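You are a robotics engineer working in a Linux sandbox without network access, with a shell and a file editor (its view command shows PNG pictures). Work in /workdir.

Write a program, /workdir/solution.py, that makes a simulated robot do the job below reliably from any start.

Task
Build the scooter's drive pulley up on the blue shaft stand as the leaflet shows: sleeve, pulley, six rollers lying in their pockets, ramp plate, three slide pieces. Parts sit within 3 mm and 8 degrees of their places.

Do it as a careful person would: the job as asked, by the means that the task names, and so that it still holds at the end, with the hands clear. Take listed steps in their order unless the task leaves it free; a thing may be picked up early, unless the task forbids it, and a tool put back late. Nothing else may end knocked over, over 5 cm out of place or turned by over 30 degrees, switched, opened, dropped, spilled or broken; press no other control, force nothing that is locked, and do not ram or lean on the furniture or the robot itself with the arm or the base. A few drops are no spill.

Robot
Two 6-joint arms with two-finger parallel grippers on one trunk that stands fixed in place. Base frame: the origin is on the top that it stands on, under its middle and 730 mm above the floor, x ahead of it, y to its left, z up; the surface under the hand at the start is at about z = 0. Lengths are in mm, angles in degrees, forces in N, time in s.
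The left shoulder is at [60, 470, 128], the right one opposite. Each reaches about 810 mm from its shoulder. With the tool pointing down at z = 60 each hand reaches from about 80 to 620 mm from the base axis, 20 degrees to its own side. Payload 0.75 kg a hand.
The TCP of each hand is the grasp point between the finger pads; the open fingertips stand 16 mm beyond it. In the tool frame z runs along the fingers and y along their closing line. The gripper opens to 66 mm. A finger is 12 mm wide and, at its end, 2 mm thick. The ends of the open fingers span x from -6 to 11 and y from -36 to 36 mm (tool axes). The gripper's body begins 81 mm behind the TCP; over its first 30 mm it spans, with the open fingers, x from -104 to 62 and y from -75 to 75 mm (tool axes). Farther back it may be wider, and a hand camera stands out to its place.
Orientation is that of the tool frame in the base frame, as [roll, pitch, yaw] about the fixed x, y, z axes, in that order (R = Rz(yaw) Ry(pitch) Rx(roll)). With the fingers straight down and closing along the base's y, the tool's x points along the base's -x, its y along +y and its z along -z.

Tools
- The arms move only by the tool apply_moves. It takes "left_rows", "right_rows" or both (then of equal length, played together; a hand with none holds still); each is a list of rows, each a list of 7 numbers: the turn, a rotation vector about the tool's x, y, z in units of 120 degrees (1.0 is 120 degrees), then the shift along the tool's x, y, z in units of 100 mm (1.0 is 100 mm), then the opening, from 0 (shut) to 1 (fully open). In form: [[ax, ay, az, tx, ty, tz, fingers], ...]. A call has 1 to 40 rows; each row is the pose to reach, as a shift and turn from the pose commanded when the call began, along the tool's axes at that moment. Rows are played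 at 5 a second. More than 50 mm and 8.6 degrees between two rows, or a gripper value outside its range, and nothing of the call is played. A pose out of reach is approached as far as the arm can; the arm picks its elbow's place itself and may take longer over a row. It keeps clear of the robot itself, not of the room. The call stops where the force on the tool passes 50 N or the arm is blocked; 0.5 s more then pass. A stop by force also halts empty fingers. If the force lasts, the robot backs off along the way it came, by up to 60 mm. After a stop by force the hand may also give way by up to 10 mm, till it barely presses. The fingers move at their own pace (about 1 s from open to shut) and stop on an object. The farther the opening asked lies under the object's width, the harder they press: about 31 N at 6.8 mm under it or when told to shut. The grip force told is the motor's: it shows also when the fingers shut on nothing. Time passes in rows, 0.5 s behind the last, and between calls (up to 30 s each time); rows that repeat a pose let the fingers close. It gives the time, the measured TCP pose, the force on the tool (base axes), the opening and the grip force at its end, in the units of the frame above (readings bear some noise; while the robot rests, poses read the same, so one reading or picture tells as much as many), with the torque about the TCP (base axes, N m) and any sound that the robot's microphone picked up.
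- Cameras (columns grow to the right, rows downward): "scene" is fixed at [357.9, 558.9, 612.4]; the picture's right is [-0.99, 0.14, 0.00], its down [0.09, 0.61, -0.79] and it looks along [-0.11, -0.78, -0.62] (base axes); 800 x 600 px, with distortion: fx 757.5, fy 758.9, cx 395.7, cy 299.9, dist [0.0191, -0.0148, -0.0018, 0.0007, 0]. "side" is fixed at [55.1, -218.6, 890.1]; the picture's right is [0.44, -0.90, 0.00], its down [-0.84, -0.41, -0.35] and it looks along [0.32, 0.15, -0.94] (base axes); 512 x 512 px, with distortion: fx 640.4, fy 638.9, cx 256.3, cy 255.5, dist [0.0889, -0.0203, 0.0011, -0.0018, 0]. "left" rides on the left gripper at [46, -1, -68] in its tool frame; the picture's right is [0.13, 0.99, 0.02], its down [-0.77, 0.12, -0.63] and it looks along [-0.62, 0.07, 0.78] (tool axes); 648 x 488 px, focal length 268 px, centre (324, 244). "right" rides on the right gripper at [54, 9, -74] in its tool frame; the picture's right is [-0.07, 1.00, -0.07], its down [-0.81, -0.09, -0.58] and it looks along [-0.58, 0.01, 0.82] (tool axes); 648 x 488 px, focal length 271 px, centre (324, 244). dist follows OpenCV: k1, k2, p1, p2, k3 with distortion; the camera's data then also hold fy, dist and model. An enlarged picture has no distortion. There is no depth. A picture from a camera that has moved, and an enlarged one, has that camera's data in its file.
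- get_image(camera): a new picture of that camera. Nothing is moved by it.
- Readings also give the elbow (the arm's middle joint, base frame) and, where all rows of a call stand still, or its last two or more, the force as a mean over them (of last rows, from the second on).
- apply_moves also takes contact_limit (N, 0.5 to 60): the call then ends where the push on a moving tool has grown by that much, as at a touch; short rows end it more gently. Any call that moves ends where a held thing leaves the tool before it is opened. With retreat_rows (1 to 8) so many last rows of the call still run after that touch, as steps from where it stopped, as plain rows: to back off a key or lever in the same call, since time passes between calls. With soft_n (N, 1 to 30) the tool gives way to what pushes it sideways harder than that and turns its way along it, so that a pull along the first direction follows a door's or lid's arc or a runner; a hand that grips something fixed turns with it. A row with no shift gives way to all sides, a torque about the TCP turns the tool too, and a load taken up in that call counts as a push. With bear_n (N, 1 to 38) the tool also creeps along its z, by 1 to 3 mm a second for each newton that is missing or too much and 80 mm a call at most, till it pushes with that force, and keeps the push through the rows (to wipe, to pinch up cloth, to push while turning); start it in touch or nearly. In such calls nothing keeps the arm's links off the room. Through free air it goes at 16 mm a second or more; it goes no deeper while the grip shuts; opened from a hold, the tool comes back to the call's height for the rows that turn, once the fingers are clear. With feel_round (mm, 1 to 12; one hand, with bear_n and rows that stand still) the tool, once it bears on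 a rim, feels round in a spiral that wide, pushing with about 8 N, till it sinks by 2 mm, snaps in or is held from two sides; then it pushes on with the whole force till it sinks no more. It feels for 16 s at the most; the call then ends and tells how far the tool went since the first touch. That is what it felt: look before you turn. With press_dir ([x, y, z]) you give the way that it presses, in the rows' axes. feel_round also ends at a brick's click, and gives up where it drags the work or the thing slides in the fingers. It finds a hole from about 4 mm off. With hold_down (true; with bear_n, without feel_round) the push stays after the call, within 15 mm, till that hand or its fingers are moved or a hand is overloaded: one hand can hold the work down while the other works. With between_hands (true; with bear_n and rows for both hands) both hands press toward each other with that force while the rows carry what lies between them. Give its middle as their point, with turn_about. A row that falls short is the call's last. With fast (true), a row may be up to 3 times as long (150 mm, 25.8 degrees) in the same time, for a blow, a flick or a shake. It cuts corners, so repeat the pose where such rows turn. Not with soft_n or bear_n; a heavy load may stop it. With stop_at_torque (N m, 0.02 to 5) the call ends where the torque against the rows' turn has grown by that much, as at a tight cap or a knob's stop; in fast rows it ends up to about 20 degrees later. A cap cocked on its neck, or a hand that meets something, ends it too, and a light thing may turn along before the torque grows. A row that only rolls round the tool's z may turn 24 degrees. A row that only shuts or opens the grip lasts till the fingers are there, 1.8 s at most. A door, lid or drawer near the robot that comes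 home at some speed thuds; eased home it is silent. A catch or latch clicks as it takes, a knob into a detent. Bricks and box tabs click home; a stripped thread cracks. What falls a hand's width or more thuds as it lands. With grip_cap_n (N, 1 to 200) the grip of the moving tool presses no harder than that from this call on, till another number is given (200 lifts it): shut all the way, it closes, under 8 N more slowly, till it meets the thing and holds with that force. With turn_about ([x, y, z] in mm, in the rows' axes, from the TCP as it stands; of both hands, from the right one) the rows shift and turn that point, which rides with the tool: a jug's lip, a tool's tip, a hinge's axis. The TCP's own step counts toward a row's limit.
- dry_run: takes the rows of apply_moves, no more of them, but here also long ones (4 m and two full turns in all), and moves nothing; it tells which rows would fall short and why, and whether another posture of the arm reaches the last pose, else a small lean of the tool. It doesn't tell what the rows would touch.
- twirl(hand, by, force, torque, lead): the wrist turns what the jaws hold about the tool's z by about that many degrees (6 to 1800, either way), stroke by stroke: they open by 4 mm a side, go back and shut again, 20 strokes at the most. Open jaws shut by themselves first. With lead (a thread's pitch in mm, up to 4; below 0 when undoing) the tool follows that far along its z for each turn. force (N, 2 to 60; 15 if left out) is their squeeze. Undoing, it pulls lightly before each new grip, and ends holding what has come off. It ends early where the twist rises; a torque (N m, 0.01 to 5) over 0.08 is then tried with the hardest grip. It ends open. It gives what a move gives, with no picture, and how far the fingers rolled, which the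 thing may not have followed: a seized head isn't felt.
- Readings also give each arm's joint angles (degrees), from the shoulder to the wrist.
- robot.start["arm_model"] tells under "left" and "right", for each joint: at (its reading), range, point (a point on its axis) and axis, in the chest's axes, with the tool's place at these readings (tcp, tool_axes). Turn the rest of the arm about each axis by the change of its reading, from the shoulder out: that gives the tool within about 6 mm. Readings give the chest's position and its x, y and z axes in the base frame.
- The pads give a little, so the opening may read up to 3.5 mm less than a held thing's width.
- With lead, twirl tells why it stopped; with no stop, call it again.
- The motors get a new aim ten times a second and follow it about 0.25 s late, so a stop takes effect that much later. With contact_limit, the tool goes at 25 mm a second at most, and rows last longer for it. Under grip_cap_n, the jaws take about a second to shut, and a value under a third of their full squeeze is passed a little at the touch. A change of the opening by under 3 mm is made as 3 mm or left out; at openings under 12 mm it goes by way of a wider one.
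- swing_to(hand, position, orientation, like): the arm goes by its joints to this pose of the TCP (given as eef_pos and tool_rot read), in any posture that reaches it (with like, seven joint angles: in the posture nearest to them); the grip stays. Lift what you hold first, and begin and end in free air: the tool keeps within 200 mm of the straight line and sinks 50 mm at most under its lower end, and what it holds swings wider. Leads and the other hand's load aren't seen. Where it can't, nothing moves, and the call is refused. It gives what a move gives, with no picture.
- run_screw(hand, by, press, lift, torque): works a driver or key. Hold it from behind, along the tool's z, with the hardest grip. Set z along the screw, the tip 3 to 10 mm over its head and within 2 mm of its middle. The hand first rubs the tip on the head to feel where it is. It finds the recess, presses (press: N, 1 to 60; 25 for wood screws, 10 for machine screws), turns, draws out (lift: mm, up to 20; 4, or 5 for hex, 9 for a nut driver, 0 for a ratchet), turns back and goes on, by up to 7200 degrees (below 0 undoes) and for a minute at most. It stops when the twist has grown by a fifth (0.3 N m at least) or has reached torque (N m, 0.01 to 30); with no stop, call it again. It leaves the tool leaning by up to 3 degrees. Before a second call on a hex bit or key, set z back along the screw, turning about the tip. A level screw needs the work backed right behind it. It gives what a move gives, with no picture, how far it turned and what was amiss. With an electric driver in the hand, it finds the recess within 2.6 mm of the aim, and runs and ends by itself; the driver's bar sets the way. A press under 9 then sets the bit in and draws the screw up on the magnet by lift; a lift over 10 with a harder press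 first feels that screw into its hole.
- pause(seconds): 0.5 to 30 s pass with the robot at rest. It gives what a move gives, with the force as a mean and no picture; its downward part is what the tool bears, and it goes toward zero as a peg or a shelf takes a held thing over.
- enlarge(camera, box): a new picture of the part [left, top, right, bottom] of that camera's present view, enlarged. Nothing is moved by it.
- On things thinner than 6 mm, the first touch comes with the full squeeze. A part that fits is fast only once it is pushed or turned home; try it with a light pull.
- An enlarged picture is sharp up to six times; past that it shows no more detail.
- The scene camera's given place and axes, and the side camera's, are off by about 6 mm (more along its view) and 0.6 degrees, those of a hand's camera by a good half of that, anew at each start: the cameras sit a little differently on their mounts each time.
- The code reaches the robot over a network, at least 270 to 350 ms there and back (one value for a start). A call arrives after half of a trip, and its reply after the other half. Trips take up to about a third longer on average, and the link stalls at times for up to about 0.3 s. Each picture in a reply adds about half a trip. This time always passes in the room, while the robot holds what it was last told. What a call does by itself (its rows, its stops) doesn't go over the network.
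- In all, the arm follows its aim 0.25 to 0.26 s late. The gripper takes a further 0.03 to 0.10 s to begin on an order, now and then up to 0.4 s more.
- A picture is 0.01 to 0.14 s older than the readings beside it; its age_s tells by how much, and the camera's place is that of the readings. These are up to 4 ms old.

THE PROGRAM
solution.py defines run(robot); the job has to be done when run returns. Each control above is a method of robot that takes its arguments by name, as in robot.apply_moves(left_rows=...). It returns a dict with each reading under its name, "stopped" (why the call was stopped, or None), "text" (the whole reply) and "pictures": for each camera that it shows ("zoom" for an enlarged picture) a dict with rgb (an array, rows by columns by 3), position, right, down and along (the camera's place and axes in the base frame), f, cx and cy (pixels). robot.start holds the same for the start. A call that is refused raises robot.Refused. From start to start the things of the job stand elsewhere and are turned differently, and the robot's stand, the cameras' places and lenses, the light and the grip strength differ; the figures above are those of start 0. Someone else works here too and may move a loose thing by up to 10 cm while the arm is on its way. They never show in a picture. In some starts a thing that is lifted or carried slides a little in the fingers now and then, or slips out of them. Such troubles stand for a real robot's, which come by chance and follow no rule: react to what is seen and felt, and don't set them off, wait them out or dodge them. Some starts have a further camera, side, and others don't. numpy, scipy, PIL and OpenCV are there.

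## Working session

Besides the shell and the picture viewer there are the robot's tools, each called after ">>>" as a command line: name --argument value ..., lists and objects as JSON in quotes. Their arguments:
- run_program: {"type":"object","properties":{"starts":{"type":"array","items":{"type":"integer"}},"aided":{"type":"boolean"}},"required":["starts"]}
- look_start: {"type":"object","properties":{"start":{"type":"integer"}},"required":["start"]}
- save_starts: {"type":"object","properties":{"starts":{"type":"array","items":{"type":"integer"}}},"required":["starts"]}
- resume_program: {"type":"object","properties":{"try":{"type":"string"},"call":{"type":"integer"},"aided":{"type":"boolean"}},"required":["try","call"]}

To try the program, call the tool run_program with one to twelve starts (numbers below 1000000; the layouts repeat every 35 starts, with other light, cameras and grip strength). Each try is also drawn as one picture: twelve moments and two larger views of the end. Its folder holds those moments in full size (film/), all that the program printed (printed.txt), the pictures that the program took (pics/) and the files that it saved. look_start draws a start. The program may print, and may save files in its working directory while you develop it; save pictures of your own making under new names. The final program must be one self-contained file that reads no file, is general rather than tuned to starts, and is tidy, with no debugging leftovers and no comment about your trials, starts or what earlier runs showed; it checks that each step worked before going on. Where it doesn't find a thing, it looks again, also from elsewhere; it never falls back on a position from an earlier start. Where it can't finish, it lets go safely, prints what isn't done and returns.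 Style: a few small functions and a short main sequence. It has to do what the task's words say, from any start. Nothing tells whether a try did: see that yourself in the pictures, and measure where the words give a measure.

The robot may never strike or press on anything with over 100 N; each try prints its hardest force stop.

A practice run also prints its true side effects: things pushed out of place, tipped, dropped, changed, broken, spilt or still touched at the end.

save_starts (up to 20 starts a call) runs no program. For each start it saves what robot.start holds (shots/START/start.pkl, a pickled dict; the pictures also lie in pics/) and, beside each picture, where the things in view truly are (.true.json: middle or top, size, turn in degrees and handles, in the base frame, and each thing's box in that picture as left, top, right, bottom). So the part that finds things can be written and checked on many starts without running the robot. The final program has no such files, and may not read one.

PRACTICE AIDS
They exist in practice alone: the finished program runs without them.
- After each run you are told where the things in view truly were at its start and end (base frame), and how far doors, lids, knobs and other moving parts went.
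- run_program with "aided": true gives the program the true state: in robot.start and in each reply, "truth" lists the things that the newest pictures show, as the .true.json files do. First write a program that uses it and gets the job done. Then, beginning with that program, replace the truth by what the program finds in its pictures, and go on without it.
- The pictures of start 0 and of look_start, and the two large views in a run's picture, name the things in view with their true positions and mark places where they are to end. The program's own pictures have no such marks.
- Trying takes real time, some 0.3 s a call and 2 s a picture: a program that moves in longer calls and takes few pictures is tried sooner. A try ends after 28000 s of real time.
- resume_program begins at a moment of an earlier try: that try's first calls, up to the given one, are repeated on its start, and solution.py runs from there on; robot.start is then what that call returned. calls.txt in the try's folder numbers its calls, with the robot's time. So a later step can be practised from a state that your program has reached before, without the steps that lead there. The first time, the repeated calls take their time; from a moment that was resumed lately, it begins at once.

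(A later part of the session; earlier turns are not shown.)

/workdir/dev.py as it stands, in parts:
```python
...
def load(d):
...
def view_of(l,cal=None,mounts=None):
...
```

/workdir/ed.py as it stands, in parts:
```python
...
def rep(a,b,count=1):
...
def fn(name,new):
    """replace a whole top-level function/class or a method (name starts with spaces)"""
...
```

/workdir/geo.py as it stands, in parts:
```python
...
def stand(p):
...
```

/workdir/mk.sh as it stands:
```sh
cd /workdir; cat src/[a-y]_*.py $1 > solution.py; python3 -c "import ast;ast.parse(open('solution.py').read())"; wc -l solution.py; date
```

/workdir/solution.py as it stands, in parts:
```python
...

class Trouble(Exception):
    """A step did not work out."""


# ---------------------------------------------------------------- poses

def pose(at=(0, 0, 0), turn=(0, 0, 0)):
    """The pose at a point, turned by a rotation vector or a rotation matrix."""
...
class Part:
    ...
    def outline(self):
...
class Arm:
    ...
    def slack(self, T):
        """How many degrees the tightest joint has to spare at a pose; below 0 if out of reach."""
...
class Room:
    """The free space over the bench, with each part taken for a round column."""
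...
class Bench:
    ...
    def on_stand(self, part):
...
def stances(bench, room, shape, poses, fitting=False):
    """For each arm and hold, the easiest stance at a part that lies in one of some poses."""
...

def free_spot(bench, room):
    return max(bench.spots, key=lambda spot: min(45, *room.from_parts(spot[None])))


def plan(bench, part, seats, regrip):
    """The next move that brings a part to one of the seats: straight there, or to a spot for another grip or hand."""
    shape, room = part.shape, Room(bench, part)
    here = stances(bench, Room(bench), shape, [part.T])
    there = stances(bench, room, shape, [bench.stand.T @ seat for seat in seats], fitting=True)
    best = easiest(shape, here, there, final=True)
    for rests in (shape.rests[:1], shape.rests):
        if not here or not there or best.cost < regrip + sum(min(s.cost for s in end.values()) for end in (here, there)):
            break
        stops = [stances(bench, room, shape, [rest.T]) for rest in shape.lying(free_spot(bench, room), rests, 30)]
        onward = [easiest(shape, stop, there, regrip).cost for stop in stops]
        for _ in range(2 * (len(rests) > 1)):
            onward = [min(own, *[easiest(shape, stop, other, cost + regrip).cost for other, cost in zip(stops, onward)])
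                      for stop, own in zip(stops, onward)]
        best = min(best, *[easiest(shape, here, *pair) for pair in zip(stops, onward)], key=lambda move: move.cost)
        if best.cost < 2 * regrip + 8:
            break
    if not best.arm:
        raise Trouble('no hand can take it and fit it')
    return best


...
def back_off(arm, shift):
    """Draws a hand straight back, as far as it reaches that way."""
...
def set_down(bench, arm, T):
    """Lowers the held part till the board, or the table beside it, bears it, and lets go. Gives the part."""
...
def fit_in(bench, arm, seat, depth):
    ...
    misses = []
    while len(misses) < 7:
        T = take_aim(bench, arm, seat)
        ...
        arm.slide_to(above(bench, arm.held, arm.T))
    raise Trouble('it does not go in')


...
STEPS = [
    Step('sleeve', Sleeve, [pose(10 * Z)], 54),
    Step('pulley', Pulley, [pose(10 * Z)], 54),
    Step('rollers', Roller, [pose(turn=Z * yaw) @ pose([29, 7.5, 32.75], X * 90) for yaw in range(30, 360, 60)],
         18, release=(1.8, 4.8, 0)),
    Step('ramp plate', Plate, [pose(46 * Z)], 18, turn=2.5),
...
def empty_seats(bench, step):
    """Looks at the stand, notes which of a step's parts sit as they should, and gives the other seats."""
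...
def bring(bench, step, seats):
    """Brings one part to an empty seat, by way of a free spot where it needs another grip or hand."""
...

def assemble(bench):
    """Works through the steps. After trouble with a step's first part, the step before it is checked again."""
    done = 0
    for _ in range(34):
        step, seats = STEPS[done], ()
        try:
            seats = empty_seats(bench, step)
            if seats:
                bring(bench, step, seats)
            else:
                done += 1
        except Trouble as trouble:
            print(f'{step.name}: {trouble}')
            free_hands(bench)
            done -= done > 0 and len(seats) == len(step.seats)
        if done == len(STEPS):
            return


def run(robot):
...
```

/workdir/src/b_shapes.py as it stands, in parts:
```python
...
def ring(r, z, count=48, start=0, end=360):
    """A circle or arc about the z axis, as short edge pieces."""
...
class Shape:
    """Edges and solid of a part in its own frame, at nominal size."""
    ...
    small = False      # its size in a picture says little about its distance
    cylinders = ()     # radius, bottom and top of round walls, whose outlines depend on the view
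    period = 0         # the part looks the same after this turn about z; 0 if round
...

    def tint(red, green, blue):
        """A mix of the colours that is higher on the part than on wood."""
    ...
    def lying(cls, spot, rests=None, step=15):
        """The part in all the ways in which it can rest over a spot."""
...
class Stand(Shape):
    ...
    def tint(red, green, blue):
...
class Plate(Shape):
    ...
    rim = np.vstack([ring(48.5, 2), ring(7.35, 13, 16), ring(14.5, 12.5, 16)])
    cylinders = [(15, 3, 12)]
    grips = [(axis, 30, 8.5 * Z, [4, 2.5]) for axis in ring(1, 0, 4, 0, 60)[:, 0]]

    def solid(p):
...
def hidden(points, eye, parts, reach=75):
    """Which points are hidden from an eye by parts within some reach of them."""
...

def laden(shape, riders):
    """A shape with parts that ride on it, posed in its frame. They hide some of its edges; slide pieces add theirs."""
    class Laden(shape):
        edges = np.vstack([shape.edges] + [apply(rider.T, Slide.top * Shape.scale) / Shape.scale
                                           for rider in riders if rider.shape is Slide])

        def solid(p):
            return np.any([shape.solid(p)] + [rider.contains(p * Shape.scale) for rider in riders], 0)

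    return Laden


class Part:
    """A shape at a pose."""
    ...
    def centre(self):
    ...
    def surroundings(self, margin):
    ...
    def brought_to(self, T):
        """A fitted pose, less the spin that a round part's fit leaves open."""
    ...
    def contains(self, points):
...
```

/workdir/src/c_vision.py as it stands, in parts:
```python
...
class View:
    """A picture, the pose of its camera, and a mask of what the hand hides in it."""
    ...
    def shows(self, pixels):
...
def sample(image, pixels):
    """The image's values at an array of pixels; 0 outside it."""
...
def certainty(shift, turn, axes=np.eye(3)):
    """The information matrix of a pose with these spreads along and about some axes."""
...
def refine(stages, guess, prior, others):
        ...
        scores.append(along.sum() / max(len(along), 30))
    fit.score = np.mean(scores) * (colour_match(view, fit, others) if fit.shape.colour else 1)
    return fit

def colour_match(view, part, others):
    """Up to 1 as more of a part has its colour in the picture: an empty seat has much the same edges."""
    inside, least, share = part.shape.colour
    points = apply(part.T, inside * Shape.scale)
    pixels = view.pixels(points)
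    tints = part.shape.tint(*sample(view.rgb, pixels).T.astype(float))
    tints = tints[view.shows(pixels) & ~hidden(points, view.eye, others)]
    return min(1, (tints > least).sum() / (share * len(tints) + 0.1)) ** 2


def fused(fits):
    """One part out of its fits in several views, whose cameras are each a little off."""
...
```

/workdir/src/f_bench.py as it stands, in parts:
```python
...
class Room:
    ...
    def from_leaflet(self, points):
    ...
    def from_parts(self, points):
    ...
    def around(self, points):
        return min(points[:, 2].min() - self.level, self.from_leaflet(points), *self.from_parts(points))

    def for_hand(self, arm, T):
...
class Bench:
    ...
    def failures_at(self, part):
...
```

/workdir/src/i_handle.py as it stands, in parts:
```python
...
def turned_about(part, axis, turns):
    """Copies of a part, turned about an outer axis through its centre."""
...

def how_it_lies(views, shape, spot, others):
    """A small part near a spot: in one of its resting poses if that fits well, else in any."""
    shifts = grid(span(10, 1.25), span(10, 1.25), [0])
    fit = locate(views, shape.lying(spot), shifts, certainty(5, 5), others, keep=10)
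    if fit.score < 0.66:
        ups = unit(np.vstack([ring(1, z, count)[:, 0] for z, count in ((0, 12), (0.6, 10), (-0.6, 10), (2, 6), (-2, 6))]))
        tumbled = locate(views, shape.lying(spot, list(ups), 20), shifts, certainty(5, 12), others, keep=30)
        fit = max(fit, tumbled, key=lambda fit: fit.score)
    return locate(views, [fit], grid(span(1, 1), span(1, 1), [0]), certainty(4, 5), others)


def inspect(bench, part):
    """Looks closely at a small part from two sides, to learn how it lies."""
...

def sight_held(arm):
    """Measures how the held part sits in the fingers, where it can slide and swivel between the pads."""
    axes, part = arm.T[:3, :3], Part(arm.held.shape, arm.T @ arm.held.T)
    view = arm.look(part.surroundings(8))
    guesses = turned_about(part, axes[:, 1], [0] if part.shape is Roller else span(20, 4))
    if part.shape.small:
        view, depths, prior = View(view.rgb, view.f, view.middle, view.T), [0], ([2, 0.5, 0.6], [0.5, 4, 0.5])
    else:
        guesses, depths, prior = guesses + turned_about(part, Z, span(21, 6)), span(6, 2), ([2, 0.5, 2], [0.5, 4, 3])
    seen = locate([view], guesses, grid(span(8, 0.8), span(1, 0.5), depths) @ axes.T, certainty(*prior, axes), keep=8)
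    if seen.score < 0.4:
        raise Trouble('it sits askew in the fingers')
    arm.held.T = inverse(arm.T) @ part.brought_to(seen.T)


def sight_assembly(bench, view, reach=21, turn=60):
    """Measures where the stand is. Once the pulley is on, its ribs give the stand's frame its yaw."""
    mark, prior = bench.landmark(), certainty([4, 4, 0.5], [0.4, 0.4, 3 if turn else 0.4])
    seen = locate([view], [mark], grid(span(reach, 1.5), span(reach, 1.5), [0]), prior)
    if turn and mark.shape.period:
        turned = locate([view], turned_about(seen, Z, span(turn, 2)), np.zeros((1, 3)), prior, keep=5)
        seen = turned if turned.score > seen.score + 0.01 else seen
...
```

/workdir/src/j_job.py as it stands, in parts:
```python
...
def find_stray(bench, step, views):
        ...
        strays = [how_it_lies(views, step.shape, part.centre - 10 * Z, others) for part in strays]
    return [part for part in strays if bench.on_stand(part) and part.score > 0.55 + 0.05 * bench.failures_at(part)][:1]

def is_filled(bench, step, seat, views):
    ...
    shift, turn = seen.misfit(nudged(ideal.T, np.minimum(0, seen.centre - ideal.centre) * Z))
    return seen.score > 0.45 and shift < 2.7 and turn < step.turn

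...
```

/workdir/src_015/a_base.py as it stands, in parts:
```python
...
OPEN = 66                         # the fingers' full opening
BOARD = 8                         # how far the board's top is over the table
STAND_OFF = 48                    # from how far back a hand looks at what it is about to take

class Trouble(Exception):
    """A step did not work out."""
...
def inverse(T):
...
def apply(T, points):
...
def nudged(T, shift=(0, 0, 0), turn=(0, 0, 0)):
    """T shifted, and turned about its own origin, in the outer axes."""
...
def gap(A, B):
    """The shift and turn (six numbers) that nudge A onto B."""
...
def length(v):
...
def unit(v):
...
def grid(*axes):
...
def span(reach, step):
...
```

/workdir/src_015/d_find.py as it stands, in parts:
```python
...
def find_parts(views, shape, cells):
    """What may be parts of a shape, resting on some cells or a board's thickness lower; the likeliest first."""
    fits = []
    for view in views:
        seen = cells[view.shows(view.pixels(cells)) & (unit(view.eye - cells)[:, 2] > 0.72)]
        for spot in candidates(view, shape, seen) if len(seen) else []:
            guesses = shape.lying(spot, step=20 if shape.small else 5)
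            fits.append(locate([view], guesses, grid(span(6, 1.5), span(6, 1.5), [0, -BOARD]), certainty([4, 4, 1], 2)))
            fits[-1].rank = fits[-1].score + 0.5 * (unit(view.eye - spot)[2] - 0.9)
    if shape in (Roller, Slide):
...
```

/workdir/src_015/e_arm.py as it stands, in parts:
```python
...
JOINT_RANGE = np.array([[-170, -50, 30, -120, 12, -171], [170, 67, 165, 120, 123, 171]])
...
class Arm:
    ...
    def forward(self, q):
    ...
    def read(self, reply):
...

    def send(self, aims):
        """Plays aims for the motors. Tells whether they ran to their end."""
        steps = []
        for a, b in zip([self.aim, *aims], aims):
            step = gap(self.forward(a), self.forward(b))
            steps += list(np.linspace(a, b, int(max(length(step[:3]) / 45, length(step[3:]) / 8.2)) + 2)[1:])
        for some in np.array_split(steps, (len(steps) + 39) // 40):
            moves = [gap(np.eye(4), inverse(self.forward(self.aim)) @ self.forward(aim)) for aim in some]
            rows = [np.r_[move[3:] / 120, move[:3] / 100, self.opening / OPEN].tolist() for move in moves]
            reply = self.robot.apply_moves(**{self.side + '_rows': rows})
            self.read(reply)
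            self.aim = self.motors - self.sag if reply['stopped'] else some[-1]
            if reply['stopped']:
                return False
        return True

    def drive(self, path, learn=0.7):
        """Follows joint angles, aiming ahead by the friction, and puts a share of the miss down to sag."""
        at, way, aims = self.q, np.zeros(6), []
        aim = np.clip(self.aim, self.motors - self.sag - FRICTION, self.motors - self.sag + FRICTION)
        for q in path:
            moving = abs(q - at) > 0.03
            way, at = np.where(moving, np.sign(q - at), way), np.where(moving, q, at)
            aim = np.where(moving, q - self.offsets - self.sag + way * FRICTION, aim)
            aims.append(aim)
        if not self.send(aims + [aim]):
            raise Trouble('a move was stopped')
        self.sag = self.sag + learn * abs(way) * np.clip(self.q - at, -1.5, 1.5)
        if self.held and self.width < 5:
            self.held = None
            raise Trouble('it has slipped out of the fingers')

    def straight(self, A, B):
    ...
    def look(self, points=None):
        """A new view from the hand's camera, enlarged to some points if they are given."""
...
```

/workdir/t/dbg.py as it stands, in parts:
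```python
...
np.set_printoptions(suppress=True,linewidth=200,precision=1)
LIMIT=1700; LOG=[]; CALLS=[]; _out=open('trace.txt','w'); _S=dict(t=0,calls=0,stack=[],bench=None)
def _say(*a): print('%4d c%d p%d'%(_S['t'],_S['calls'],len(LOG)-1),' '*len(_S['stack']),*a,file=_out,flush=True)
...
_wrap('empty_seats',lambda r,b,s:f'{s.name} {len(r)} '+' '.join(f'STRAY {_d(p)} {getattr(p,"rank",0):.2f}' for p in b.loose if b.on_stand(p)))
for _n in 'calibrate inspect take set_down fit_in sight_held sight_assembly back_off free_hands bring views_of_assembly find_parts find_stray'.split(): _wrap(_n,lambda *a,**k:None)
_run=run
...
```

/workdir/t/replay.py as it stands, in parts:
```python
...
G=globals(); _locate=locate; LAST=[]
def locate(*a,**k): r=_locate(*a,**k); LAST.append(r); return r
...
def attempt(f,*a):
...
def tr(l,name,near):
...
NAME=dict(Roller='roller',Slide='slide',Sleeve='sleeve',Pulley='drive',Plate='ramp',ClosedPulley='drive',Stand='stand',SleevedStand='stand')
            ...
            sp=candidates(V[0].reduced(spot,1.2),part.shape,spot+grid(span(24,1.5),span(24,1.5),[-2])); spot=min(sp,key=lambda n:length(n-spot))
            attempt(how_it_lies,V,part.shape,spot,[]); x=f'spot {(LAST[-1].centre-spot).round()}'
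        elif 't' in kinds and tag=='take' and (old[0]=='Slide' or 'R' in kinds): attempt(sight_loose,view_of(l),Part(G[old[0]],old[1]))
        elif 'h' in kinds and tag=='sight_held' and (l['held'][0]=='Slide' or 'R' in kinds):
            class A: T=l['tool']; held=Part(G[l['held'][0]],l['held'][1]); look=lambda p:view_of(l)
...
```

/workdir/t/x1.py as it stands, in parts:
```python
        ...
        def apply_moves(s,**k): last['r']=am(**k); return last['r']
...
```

View /workdir/v/show.png

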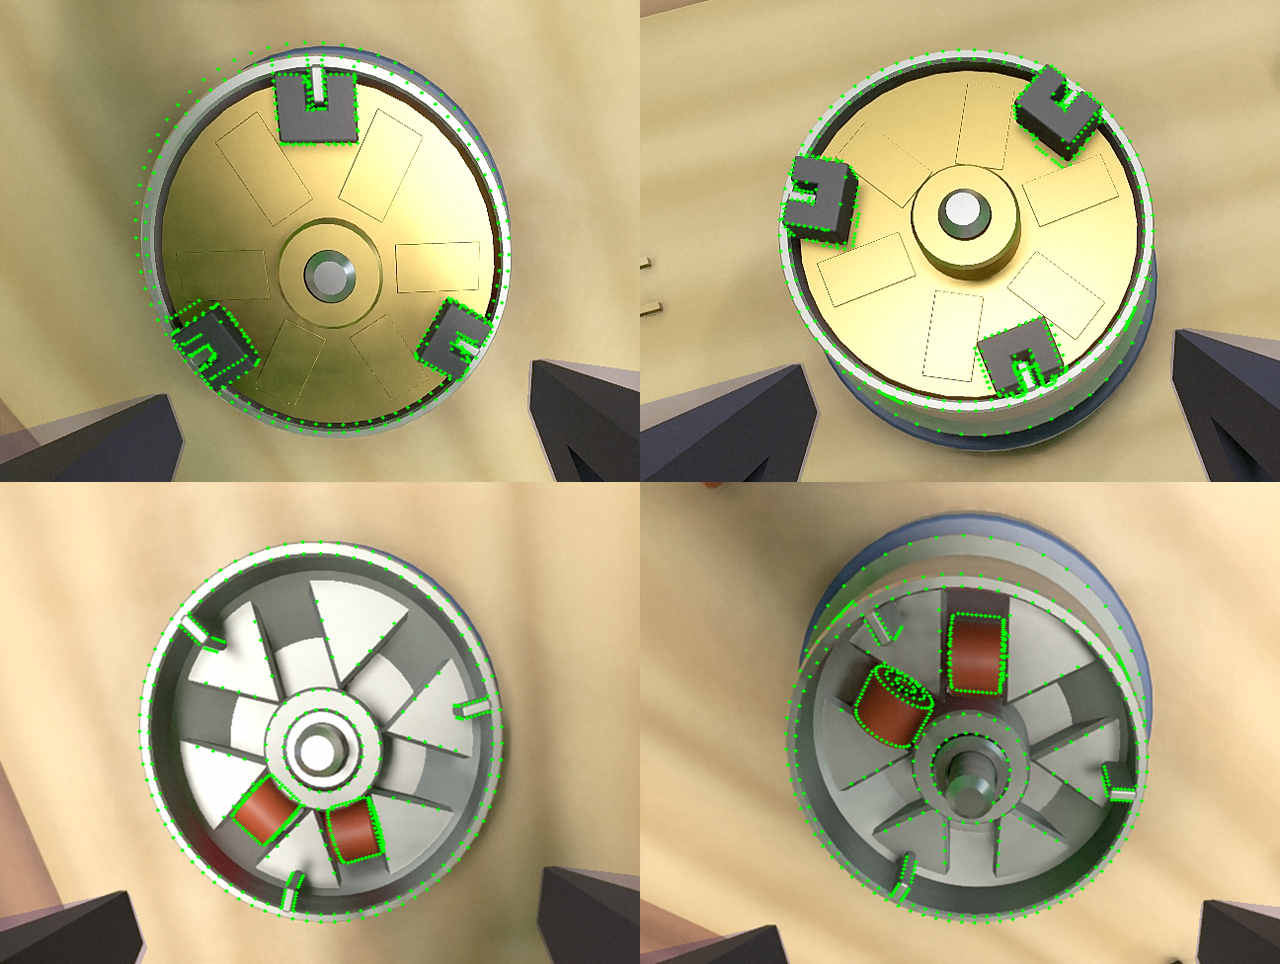

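```bash
cd /workdir && python3 - <<'E'
from ed import *
fn('laden','''
def laden(shape, riders):
    """A shape with parts that ride on it, posed in its frame. They hide some of its edges and add their top ones."""
    class Laden(shape):
        edges = np.vstack([shape.edges] + [apply(p.T, p.shape.top * Shape.scale) / Shape.scale for p in riders])

        def solid(p):
            return np.any([shape.solid(p)] + [rider.contains(p * Shape.scale) for rider in riders], 0)

    return Laden
''')
rep("""    cylinders = ()     #""","""    top = ring(0, 0, 0)  # the edges by which it helps to locate the assembly
    cylinders = ()     #""")
rep("""    cylinders = [(15, 3, 12)]
""","""    top = np.vstack([ring(48.5, 3, 36), ring(14, 13, 16)])
    cylinders = [(15, 3, 12)]
""")
rep("""    if turn and mark.shape.period:
""","""    seen = locate([view], [seen] + [Part(mark.shape, nudged(seen.T, s)) for s in ring(2.5, 0, 6)[:, 0]], IN_PLACE, prior, keep=7)
    if turn and mark.shape.period:
""")
rep("np.zeros((1, 3)), prior, keep=5)","IN_PLACE, prior, keep=5)")
rep("""STAND_OFF = 48 ""","""IN_PLACE = np.zeros((1, 3))       # a search without shifts
STAND_OFF = 48 """)
rep("return seen.score > 0.45 and shift","return seen.score > (0.3 if step.shape.colour else 0.5) and shift")
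rep("part.score > 0.55 + 0.05 * bench.failures_at(part)","part.score > 0.6 + 0.05 * bench.failures_at(part)")
# search ranges
rep("""            fits.append(locate([view], guesses, grid(span(6, 1.5), span(6, 1.5), [0, -BOARD]), certainty([4, 4, 1], 2)))
""","""            fits.append(locate([view], guesses, grid(aside, aside, [0, -BOARD]), certainty([4, 4, 1], 2)))
""")
rep("""    fits = []
    for view in views:
        seen = cells""","""    fits, aside = [], span(shape.height / 2 if shape.small else 6, 1.5)
    for view in views:
        seen = cells""")
fn('how_it_lies','''
def how_it_lies(views, shape, spot, others):
    """A small part near a spot: in one of its resting poses if that fits well, else in any."""
    aside = span(shape.height / 2 + 4, 1.25)
    fit = locate(views, shape.lying(spot), grid(aside, aside, [0]), certainty(5, 5), others, keep=10)
    if fit.score < 0.66:
        ups = unit(np.vstack([ring(1, z, count)[:, 0] for z, count in ((0, 12), (0.6, 10), (-0.6, 10), (2, 6), (-2, 6))]))
        guesses = shape.lying(np.r_[fit.centre[:2], spot[2]], list(ups), 20)
        tumbled = locate(views, guesses, grid(span(7.5, 1.25), span(7.5, 1.25), [0]), certainty(5, 12), others, keep=30)
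        fit = tumbled if tumbled.score > fit.score + 0.03 else fit
    return locate(views, [fit], grid(span(1, 1), span(1, 1), [0]), certainty(4, 5), others)
''')
# trunk
rep("""        return min(points[:, 2].min() - self.level, self.from_leaflet(points), *self.from_parts(points))
""","""        trunk = np.maximum(length(points[:, :2]) - 55, points[:, 2] - 330).min()
        return min(points[:, 2].min() - self.level, trunk, self.from_leaflet(points), *self.from_parts(points))
""")
fn('    send','''
    def send(self, aims):
        """Plays aims for the motors."""
        steps = []
        for a, b in zip([self.aim, *aims], aims):
            step = gap(self.forward(a), self.forward(b))
            steps += list(np.linspace(a, b, int(max(length(step[:3]) / 45, length(step[3:]) / 8.2)) + 2)[1:])
        for some in np.array_split(steps, (len(steps) + 39) // 40):
            moves = [gap(np.eye(4), inverse(self.forward(self.aim)) @ self.forward(aim)) for aim in some]
            rows = [np.r_[move[3:] / 120, move[:3] / 100, self.opening / OPEN].tolist() for move in moves]
            reply = self.robot.apply_moves(**{self.side + '_rows': rows})
            self.read(reply)
            self.aim, cut_short = some[-1], reply['stopped'] or 'out of reach' in reply['text']
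            if cut_short:
                self.aim_here(reply)
            if self.held and (self.width < 5 or 'left the tool' in reply['text']):
                self.held = None
                raise Trouble('it has slipped out of the fingers')
            if cut_short:
                raise Trouble('a move was cut short')

    def aim_here(self, reply):
        """Gives the robot a known aim again, since rows count from the last one."""
        self.aim = np.clip(self.motors - self.sag, *JOINT_RANGE)
        T = self.forward(self.aim)
        angles = Rotation.from_matrix(T[:3, :3]).as_euler('xyz', degrees=True)
        with contextlib.suppress(self.robot.Refused):
            self.read(self.robot.swing_to(hand=self.side, position=T[:3, 3].tolist(), orientation=angles.tolist(),
                                          like=reply[self.side + '_joint angles']))
''')
rep("""        if not self.send(aims + [aim]):
            raise Trouble('a move was stopped')
""","""        self.send(aims + [aim])
""")
rep("""        if self.held and self.width < 5:
            self.held = None
            raise Trouble('it has slipped out of the fingers')
""","")
E
(STRAY=1 python3 t/e2.py 015:0 015:4 015:5 > v/a.txt 2>&1 & (STRAY=1 python3 t/e2.py 015:6 015:7 015:22 015:8;  S=165 python3 t/replay.py h 015:0 015:4 015:5 015:6 015:7 015:22 014:1 014:2 | sed -e 's/err.*was/was/; s/sight_h Slide//' ) > v/b.txt 2>&1; wait); cat v/a.txt v/b.txt
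```

```text
0 98 ramp p 1 0 yaw err -0.6 0.87(0.3 -0.4 5) ['Plate 0.88 err [-6.4  0.4 -7.5] yaw 4.3/124.0 tilt 0.2'] 4s
4 131 slide  1 1 yaw err -0.6 0.76(0.2 0.3 1) 0.80(0.2 -0.2 2) 0.16 ['Slide 0.68 err [-20.3 -67.7  -6.8] yaw 46.2/105.0 tilt 60.3'] 58s
22 103 ramp p 0 0 yaw err -2.4 0.91(0.2 0.1 1)  3s
22 103 slide  3 3 yaw err -2.4 0.09 0.14 0.07  13s
0 114  0.66 was 0.66 in hand [-0.8 -0.2  0.1] [-0.  -0.9  0.1] 0s
0 122  0.59 was 0.59 in hand [-1.8 -0.2 -0. ] [  0.1 -14.2   0. ] 0s
0 125  0.70 was 0.70 in hand [1.6 0.  0.1] [-0.  13.4 -0. ] 0s
0 133  0.59 was 0.59 in hand [-0.8 -0.   0.2] [-0.   0.5 -0. ] 0s
4 113  0.78 was 0.78 in hand [ 0.2  0.  -0. ] [ 0.  -0.8  0. ] 0s
4 121  0.64 was 0.64 in hand [-0.6 -0.2  0. ] [ 0.1 -1.3 -0. ] 0s
4 124  0.68 was 0.68 in hand [ 0.1  0.  -0.1] [-0.  -0.1 -0. ] 0s
4 127  0.57 was 0.57 in hand [ 0.1  0.1 -0.1] [-0.   0.5  0.1] 0s
4 130  0.68 was 0.68 in hand [ 0.1  0.  -0.2] [ 0.  -0.3  0. ] 0s
4 138  0.72 was 0.72 in hand [-0.5  0.  -0.1] [ 0.1  1.4 -0. ] 0s
5 135  0.72 was 0.72 in hand [-1.2  0.  -0. ] [-0.  1. -0.] 0s
5 138  0.74 was 0.74 in hand [ 0.1 -0.  -0.1] [-0.   0.3 -0. ] 0s
5 146  0.66 was 0.66 in hand [-1.1  0.2  0. ] [-0.2 -6.   0.1] 0s
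5 154  0.65 was 0.65 in hand [-0.3  0.1  0.1] [-0. -1.  0.] 0s
5 162  0.59 was 0.59 in hand [-1.8 -0.1  0.2] [ -0.  -16.    0.2] 0s
6 148  0.62 was 0.62 in hand [-0.4  0.2 -0.1] [ 0.1 -2.2  0. ] 0s
7 108  0.60 was 0.60 in hand [-0.1  0.   0. ] [-0.  -2.8  0.1] 0s
7 116  0.75 was 0.75 in hand [-0.6  0.2  0.1] [ 0.  -1.6  0. ] 0s
7 119  0.76 was 0.76 in hand [-0.1  0.   0.1] [-0.  -0.5 -0. ] 0s
7 122  0.73 was 0.73 in hand [-0.  0.  0.] [-0. -0. -0.] 0s
7 125  0.74 was 0.74 in hand [-0.  0.  0.] [-0.1 -0.1  0. ] 0s
7 148  0.52 was 0.52 in hand [ 0.5  0.2 -0. ] [-0.  10.8  0. ] 0s
7 151  0.55 was 0.55 in hand [ 0. -0. -0.] [ 0.  -0.1  0. ] 0s
7 154  0.55 was 0.55 in hand [ 0.  -0.  -0.1] [ 0.  -0.2  0. ] 0s
7 157  0.54 was 0.54 in hand [ 0.1  0.  -0.3] [0.  0.7 0. ] 0s
7 160  0.55 was 0.55 in hand [ 0.  -0.  -0.1] [-0.   0.3  0. ] 0s
7 163  0.55 was 0.55 in hand [ 0. -0.  0.] [ 0. -1.  0.] 0s
7 166  0.56 was 0.56 in hand [ 0.  -0.  -0.1] [0.  0.8 0. ] 0s
22 112  0.61 was 0.61 in hand [-0.4  0.2  0.2] [-0.1 -1.3 -0. ] 0s
22 120  0.68 was 0.68 in hand [-0.1  0.1  0.1] [-0.  -0.8 -0.1] 0s
1 51  0.63 err [ 5.2  0.4 -2.8] yaw 8.3/8.0 tilt 0.6  in hand [-0.  -0.2 -0. ] [ 0.1 -0.1 -0. ] 0s
1 58  0.72 err [ 5.2  0.4 -2.3] yaw 129.4/129.0 tilt 2.1  in hand [ 0.3 -0.   0.2] [ 0.  -2.1  0. ] 0s
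1 65  0.68 err [ 5.5  0.5 -3.1] yaw -110.1/-111.0 tilt 4.1  in hand [-0.3 -0.1  0.1] [ 0.  -4.5 -0. ] 0s
2 65  0.67 err [-5.6  0.2 -1.3] yaw 1.9/3.0 tilt 3.6  in hand [-0.  -0.   0.2] [ 0.1 -3.  -0. ] 0s
2 88  0.61 err [-7.   2.1 -1.7] yaw -118.4/-118.0 tilt 2.7  in hand [0.8 0.1 0.1] [ 0.1 -2.4 -0. ] 0s
2 95  0.55 err [-4.6 -0.1 -3.2] yaw 121.1/121.0 tilt 3.0  in hand [ 0.4 -0.3 -0.1] [ 0.2 -2.6  0. ] 0s
```

View /workdir/v/show.png

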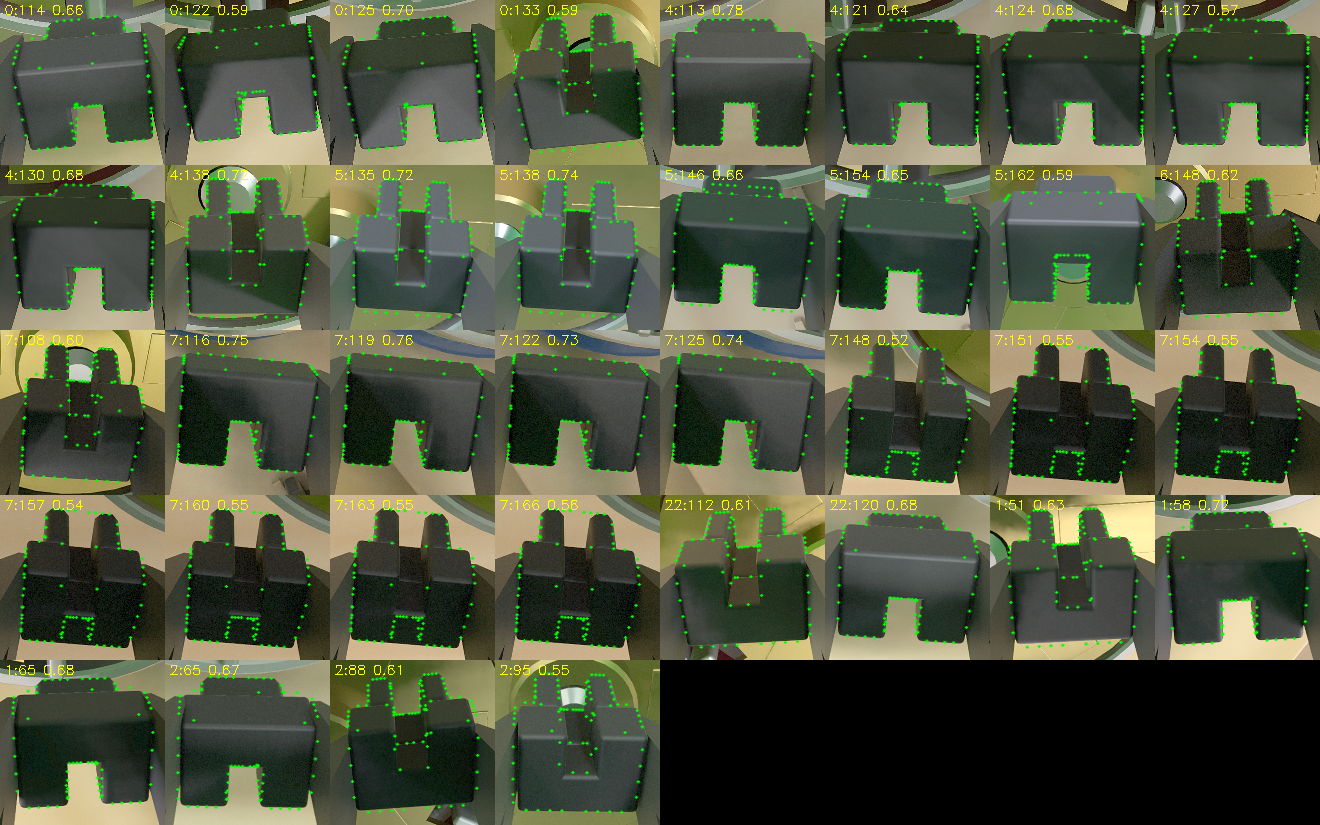

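```bash
cd /workdir && python3 - <<'E'
from ed import *
fn('colour_match','''
def colour_match(view, part, others):
    """Up to 1 as more of a part has its colour and is clear of the others: an empty seat has much the same edges."""
    inside, least, share = part.shape.colour
    points = apply(part.T, inside * Shape.scale)
    pixels = view.pixels(points)
    buried = np.any([other.contains(points) for other in others], 0)
    right = (part.shape.tint(*sample(view.rgb, pixels).T.astype(float)) > least) & ~buried
    right = right[view.shows(pixels) & (buried | ~hidden(points, view.eye, others))]
    return min(1, right.sum() / (share * len(right) + 0.1)) ** 2
''')
fn('sight_held','''
def sight_held(arm):
    """Measures how the held part sits in the fingers, where it can slide and, more rarely, swivel between the pads."""
    axes, part = arm.T[:3, :3], Part(arm.held.shape, arm.T @ arm.held.T)
    view = arm.look(part.surroundings(8))
    if part.shape.small:
        view, guesses, depths, depth, roll = View(view.rgb, view.f, view.middle, view.T), [part], [0], 0.6, 0.5
    else:
        guesses, depths, depth, roll = turned_about(part, Z, span(21, 3)), span(6, 2), 2, 3
    shifts = grid(span(8, 0.8), span(1, 0.5), depths) @ axes.T
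    seen, swivelled = (locate([view], some, shifts, certainty([2, 0.5, depth], [0.5, pitch, roll], axes), keep=8)
                       for some, pitch in ((guesses, PITCH), (turned_about(part, axes[:, 1], span(20, 4)), 4)))
    seen = swivelled if swivelled.score > seen.score + 0.07 else seen
    if seen.score < 0.4:
        raise Trouble('it sits askew in the fingers')
    arm.held.T = inverse(arm.T) @ part.brought_to(seen.T)
''')
E
cat > t/h2.py <<'E'
__name__='x'; exec(open('/workdir/t/replay.py').read())
kinds=sys.argv[1].split(',')
for a in sys.argv[2:]:
    r,s=a.split(':'); L=load(f'runs/{r}_start{s}')
    for i,l in enumerate(L):
        if l['tag'].endswith('sight_held') and l['held'][0] in kinds and (os.environ.get('ALL') or any(x['tag'].endswith('take') for x in L[i-3:i])):
            Shape.scale=l['scale']; o=''
            for PITCH in (0.7,1.5):
                class A: T=l['tool']; held=Part(G[l['held'][0]],l['held'][1]); look=lambda p:view_of(l)
                b=Part(A.held.shape,A.held.T); LAST.clear(); attempt(sight_held,A)
                for p in LAST[:1+(PITCH>1)]:
                    h=Part(b.shape,inverse(A.T)@p.T); o+=f' | {p.score:.2f} x{(h.centre-b.centre)[0]:.1f} {gap(b.T,h.T)[4]:.1f}'
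            print(s,i,b.shape.__name__[:3],o,'true tilt',tr(l,NAME[b.shape.__name__],apply(A.T,b.centre)).get('tilt'))
E
python3 t/h2.py Slide 015:0 015:4 015:5 015:6 015:7 015:22 014:1 014:2; LO=131 STRAY=1 python3 t/e2.py 015:4
```

```text
0 114 Sli  | 0.69 x-0.9 -0.3 | 0.69 x-0.8 -0.7 | 0.66 x-0.8 -0.9 true tilt 1
0 122 Sli  | 0.58 x-0.2 -0.4 | 0.59 x-0.2 -0.8 | 0.59 x-1.8 -14.2 true tilt 1
0 133 Sli  | 0.59 x-0.7 0.1 | 0.59 x-0.7 0.2 | 0.59 x-0.8 0.5 true tilt 1
4 113 Sli  | 0.76 x0.1 -0.3 | 0.77 x0.2 -0.5 | 0.78 x0.2 -0.8 true tilt 0
4 121 Sli  | 0.60 x-0.6 -0.5 | 0.61 x-0.6 -0.9 | 0.64 x-0.6 -1.3 true tilt 1
4 138 Sli  | 0.70 x-0.5 0.3 | 0.71 x-0.5 0.7 | 0.72 x-0.5 1.4 true tilt 2
5 135 Sli  | 0.72 x-1.2 -0.0 | 0.72 x-1.2 -0.0 | 0.72 x-1.2 1.0 true tilt 1
5 146 Sli  | 0.67 x-0.3 -0.3 | 0.65 x-0.3 -1.0 | 0.66 x-1.1 -6.0 true tilt 2
5 154 Sli  | 0.67 x-0.3 -0.4 | 0.68 x-0.3 -0.8 | 0.65 x-0.3 -1.0 true tilt 1
5 162 Sli  | 0.59 x0.2 0.2 | 0.59 x0.2 0.4 | 0.59 x-1.8 -16.0 true tilt 2
6 148 Sli  | 0.58 x-0.5 -0.2 | 0.60 x-0.5 -0.9 | 0.62 x-0.4 -2.2 true tilt 2
7 108 Sli  | 0.58 x-0.4 -0.1 | 0.59 x-0.4 -0.3 | 0.60 x-0.1 -2.8 true tilt 1
7 116 Sli  | 0.73 x-0.3 -0.2 | 0.74 x-0.4 -0.7 | 0.75 x-0.6 -1.6 true tilt 2
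7 148 Sli  | 0.35 x-0.0 -0.1 | 0.35 x-0.0 -0.2 | 0.52 x0.5 10.8 true tilt 2
22 112 Sli  | 0.58 x-0.5 -0.2 | 0.60 x-0.5 -0.6 | 0.61 x-0.4 -1.3 true tilt 1
22 120 Sli  | 0.67 x-0.1 -0.3 | 0.67 x-0.1 -0.6 | 0.68 x-0.1 -0.8 true tilt 2
1 51 Sli  | 0.63 x-0.0 -0.0 | 0.63 x-0.0 -0.1 | 0.63 x-0.0 -0.1 true tilt 1
1 58 Sli  | 0.67 x0.8 0.1 | 0.75 x0.3 -1.5 | 0.72 x0.3 -2.1 true tilt 1
1 65 Sli  | 0.57 x0.4 -0.1 | 0.57 x0.4 -0.3 | 0.68 x-0.3 -4.5 true tilt 3
2 65 Sli  | 0.63 x0.6 0.0 | 0.63 x0.6 0.1 | 0.67 x-0.0 -3.0 true tilt 2
2 88 Sli  | 0.57 x0.5 -0.1 | 0.56 x0.5 -0.5 | 0.61 x0.8 -2.4 true tilt 1
2 95 Sli  | 0.56 x0.6 0.2 | 0.55 x0.6 0.7 | 0.55 x0.4 -2.6 true tilt 2
```

```bash
cd /workdir && python3 - <<'E'
from ed import *
rep("(guesses, PITCH)","(guesses, 1.5)")
rep('''class Trouble(Exception):
    """A step did not work out."""
''','''class Trouble(Exception):
    """A step did not work out."""


class Jam(Trouble):
    """A part does not go into its seat."""
''')
rep("raise Trouble('it does not go in')","raise Jam('it does not go in')")
rep("while len(misses) < 7:","while len(misses) < 6:")
fn('free_spot','''
def free_spots(bench, room, shape):
    """The flat spots, those with room for a shape first."""
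    return sorted(bench.spots, key=lambda spot: -min(shape.radius + 35, *room.from_parts(spot[None])))
''')
rep("shape.lying(free_spot(bench, room), rests, 30)","shape.lying(spot, rests, 30)")
rep("""        stops = [stances(bench""","""        spot = free_spots(bench, room, shape)[0]
        stops = [stances(bench""")
fn('free_hands','''
def way_out(bench, arm):
    """Where a hand can leave its part: where it came from, unless that was on the stand."""
    part = Part(arm.held.shape, arm.taken_at @ arm.held.T)
    places = [nudged(arm.taken_at, spot - np.r_[part.centre[:2], part.outline()[:, 2].min()])
              for spot in free_spots(bench, Room(bench), part.shape) if bench.on_stand(part)]
    return next((T for T in places if min(arm.slack(T), arm.slack(nudged(T, 25 * Z))) > 2), arm.taken_at)


def free_hands(bench):
    """Raises the hands, and sets down what they still hold."""
    for arm in bench.arms:
        with contextlib.suppress(Trouble):
            back_off(arm, max(0, bench.level + 130 - arm.T[2, 3]) * Z)
        with contextlib.suppress(Trouble):
            if arm.held:
                set_down(bench, arm, way_out(bench, arm))
''')
fn('assemble','''
def assemble(bench):
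    """Works through the steps. Where a step's first part jams, the step before it is checked again."""
    done = 0
    for _ in range(45):
        step = STEPS[done]
        try:
            if seats := empty_seats(bench, step):
                bring(bench, step, seats)
            else:
                done += 1
        except Trouble as trouble:
            print(f'{step.name}: {trouble}')
            free_hands(bench)
            if isinstance(trouble, Jam) and len(seats) == len(step.seats) and not any(map(bench.on_stand, bench.loose)):
                done = max(done - 1, 0)
        if done == len(STEPS):
            return
''')
rep("LIMIT=1700","LIMIT=2800")
E
sh mk.sh t/dbg.py; cat t/fake.py | head -20; timeout 100 python3 - <<'E'
exec(open("/workdir/dev.py").read())
import dis,builtins
src=open('/workdir/solution.py').read(); code=compile(src,'s','exec'); import ast
names={n.id for n in ast.walk(ast.parse(src)) if isinstance(n,ast.Name)}
def walk(c):
    for i in dis.get_instructions(c):
        if i.opname=='LOAD_GLOBAL': yield i.argval
    for k in c.co_consts:
        if hasattr(k,'co_code'): yield from walk(k)
top={i.argval for i in dis.get_instructions(code) if i.opname in('STORE_NAME','STORE_GLOBAL')}
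print('undefined:',set(walk(code))-top-set(dir(builtins)))
E
```

```text
1509 solution.py
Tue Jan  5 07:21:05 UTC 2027
# kinematic stand-in to catch plain errors
import sys; sys.path.insert(0,'/workdir')
import numpy as np,common
from scipy.spatial.transform import Rotation as Ro
class Fake:
    class Refused(Exception): pass
    def __init__(s,i):
        s.start=common.start(i); s.start['truth']=common.truth(i); s.r=dict(s.start); s.r['stopped']=None; s.rows=0; s.calls=0
    def apply_moves(s,**k):
        for h in('left','right'):
            rows=k.get(h+'_rows')
            if rows:
                a=np.vstack([np.zeros(7),rows]); assert len(rows)<=40; s.rows+=len(rows); s.calls+=1
                assert np.linalg.norm(np.diff(a[:,3:6],axis=0),axis=1).max()<.5
                Q=Ro.from_rotvec(a[:,:3]*120,degrees=True); assert np.degrees((Q[:-1].inv()*Q[1:]).magnitude()).max()<8.6
                R=Ro.from_euler('xyz',s.r[h+'_tool_rot'],degrees=True)
                s.r[h+'_eef_pos']=s.r[h+'_eef_pos']+R.apply(a[-1,3:6]*100); s.r[h+'_tool_rot']=(R*Q[-1]).as_euler('xyz',degrees=True); s.r[h+'_gripper_width']=66*a[-1,6]
        return dict(s.r)
    def get_image(s,camera): return s.r
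    def enlarge(s,camera,box): return dict(pictures=dict(zoom=s.r['pictures'][camera]))
undefined: set()
```

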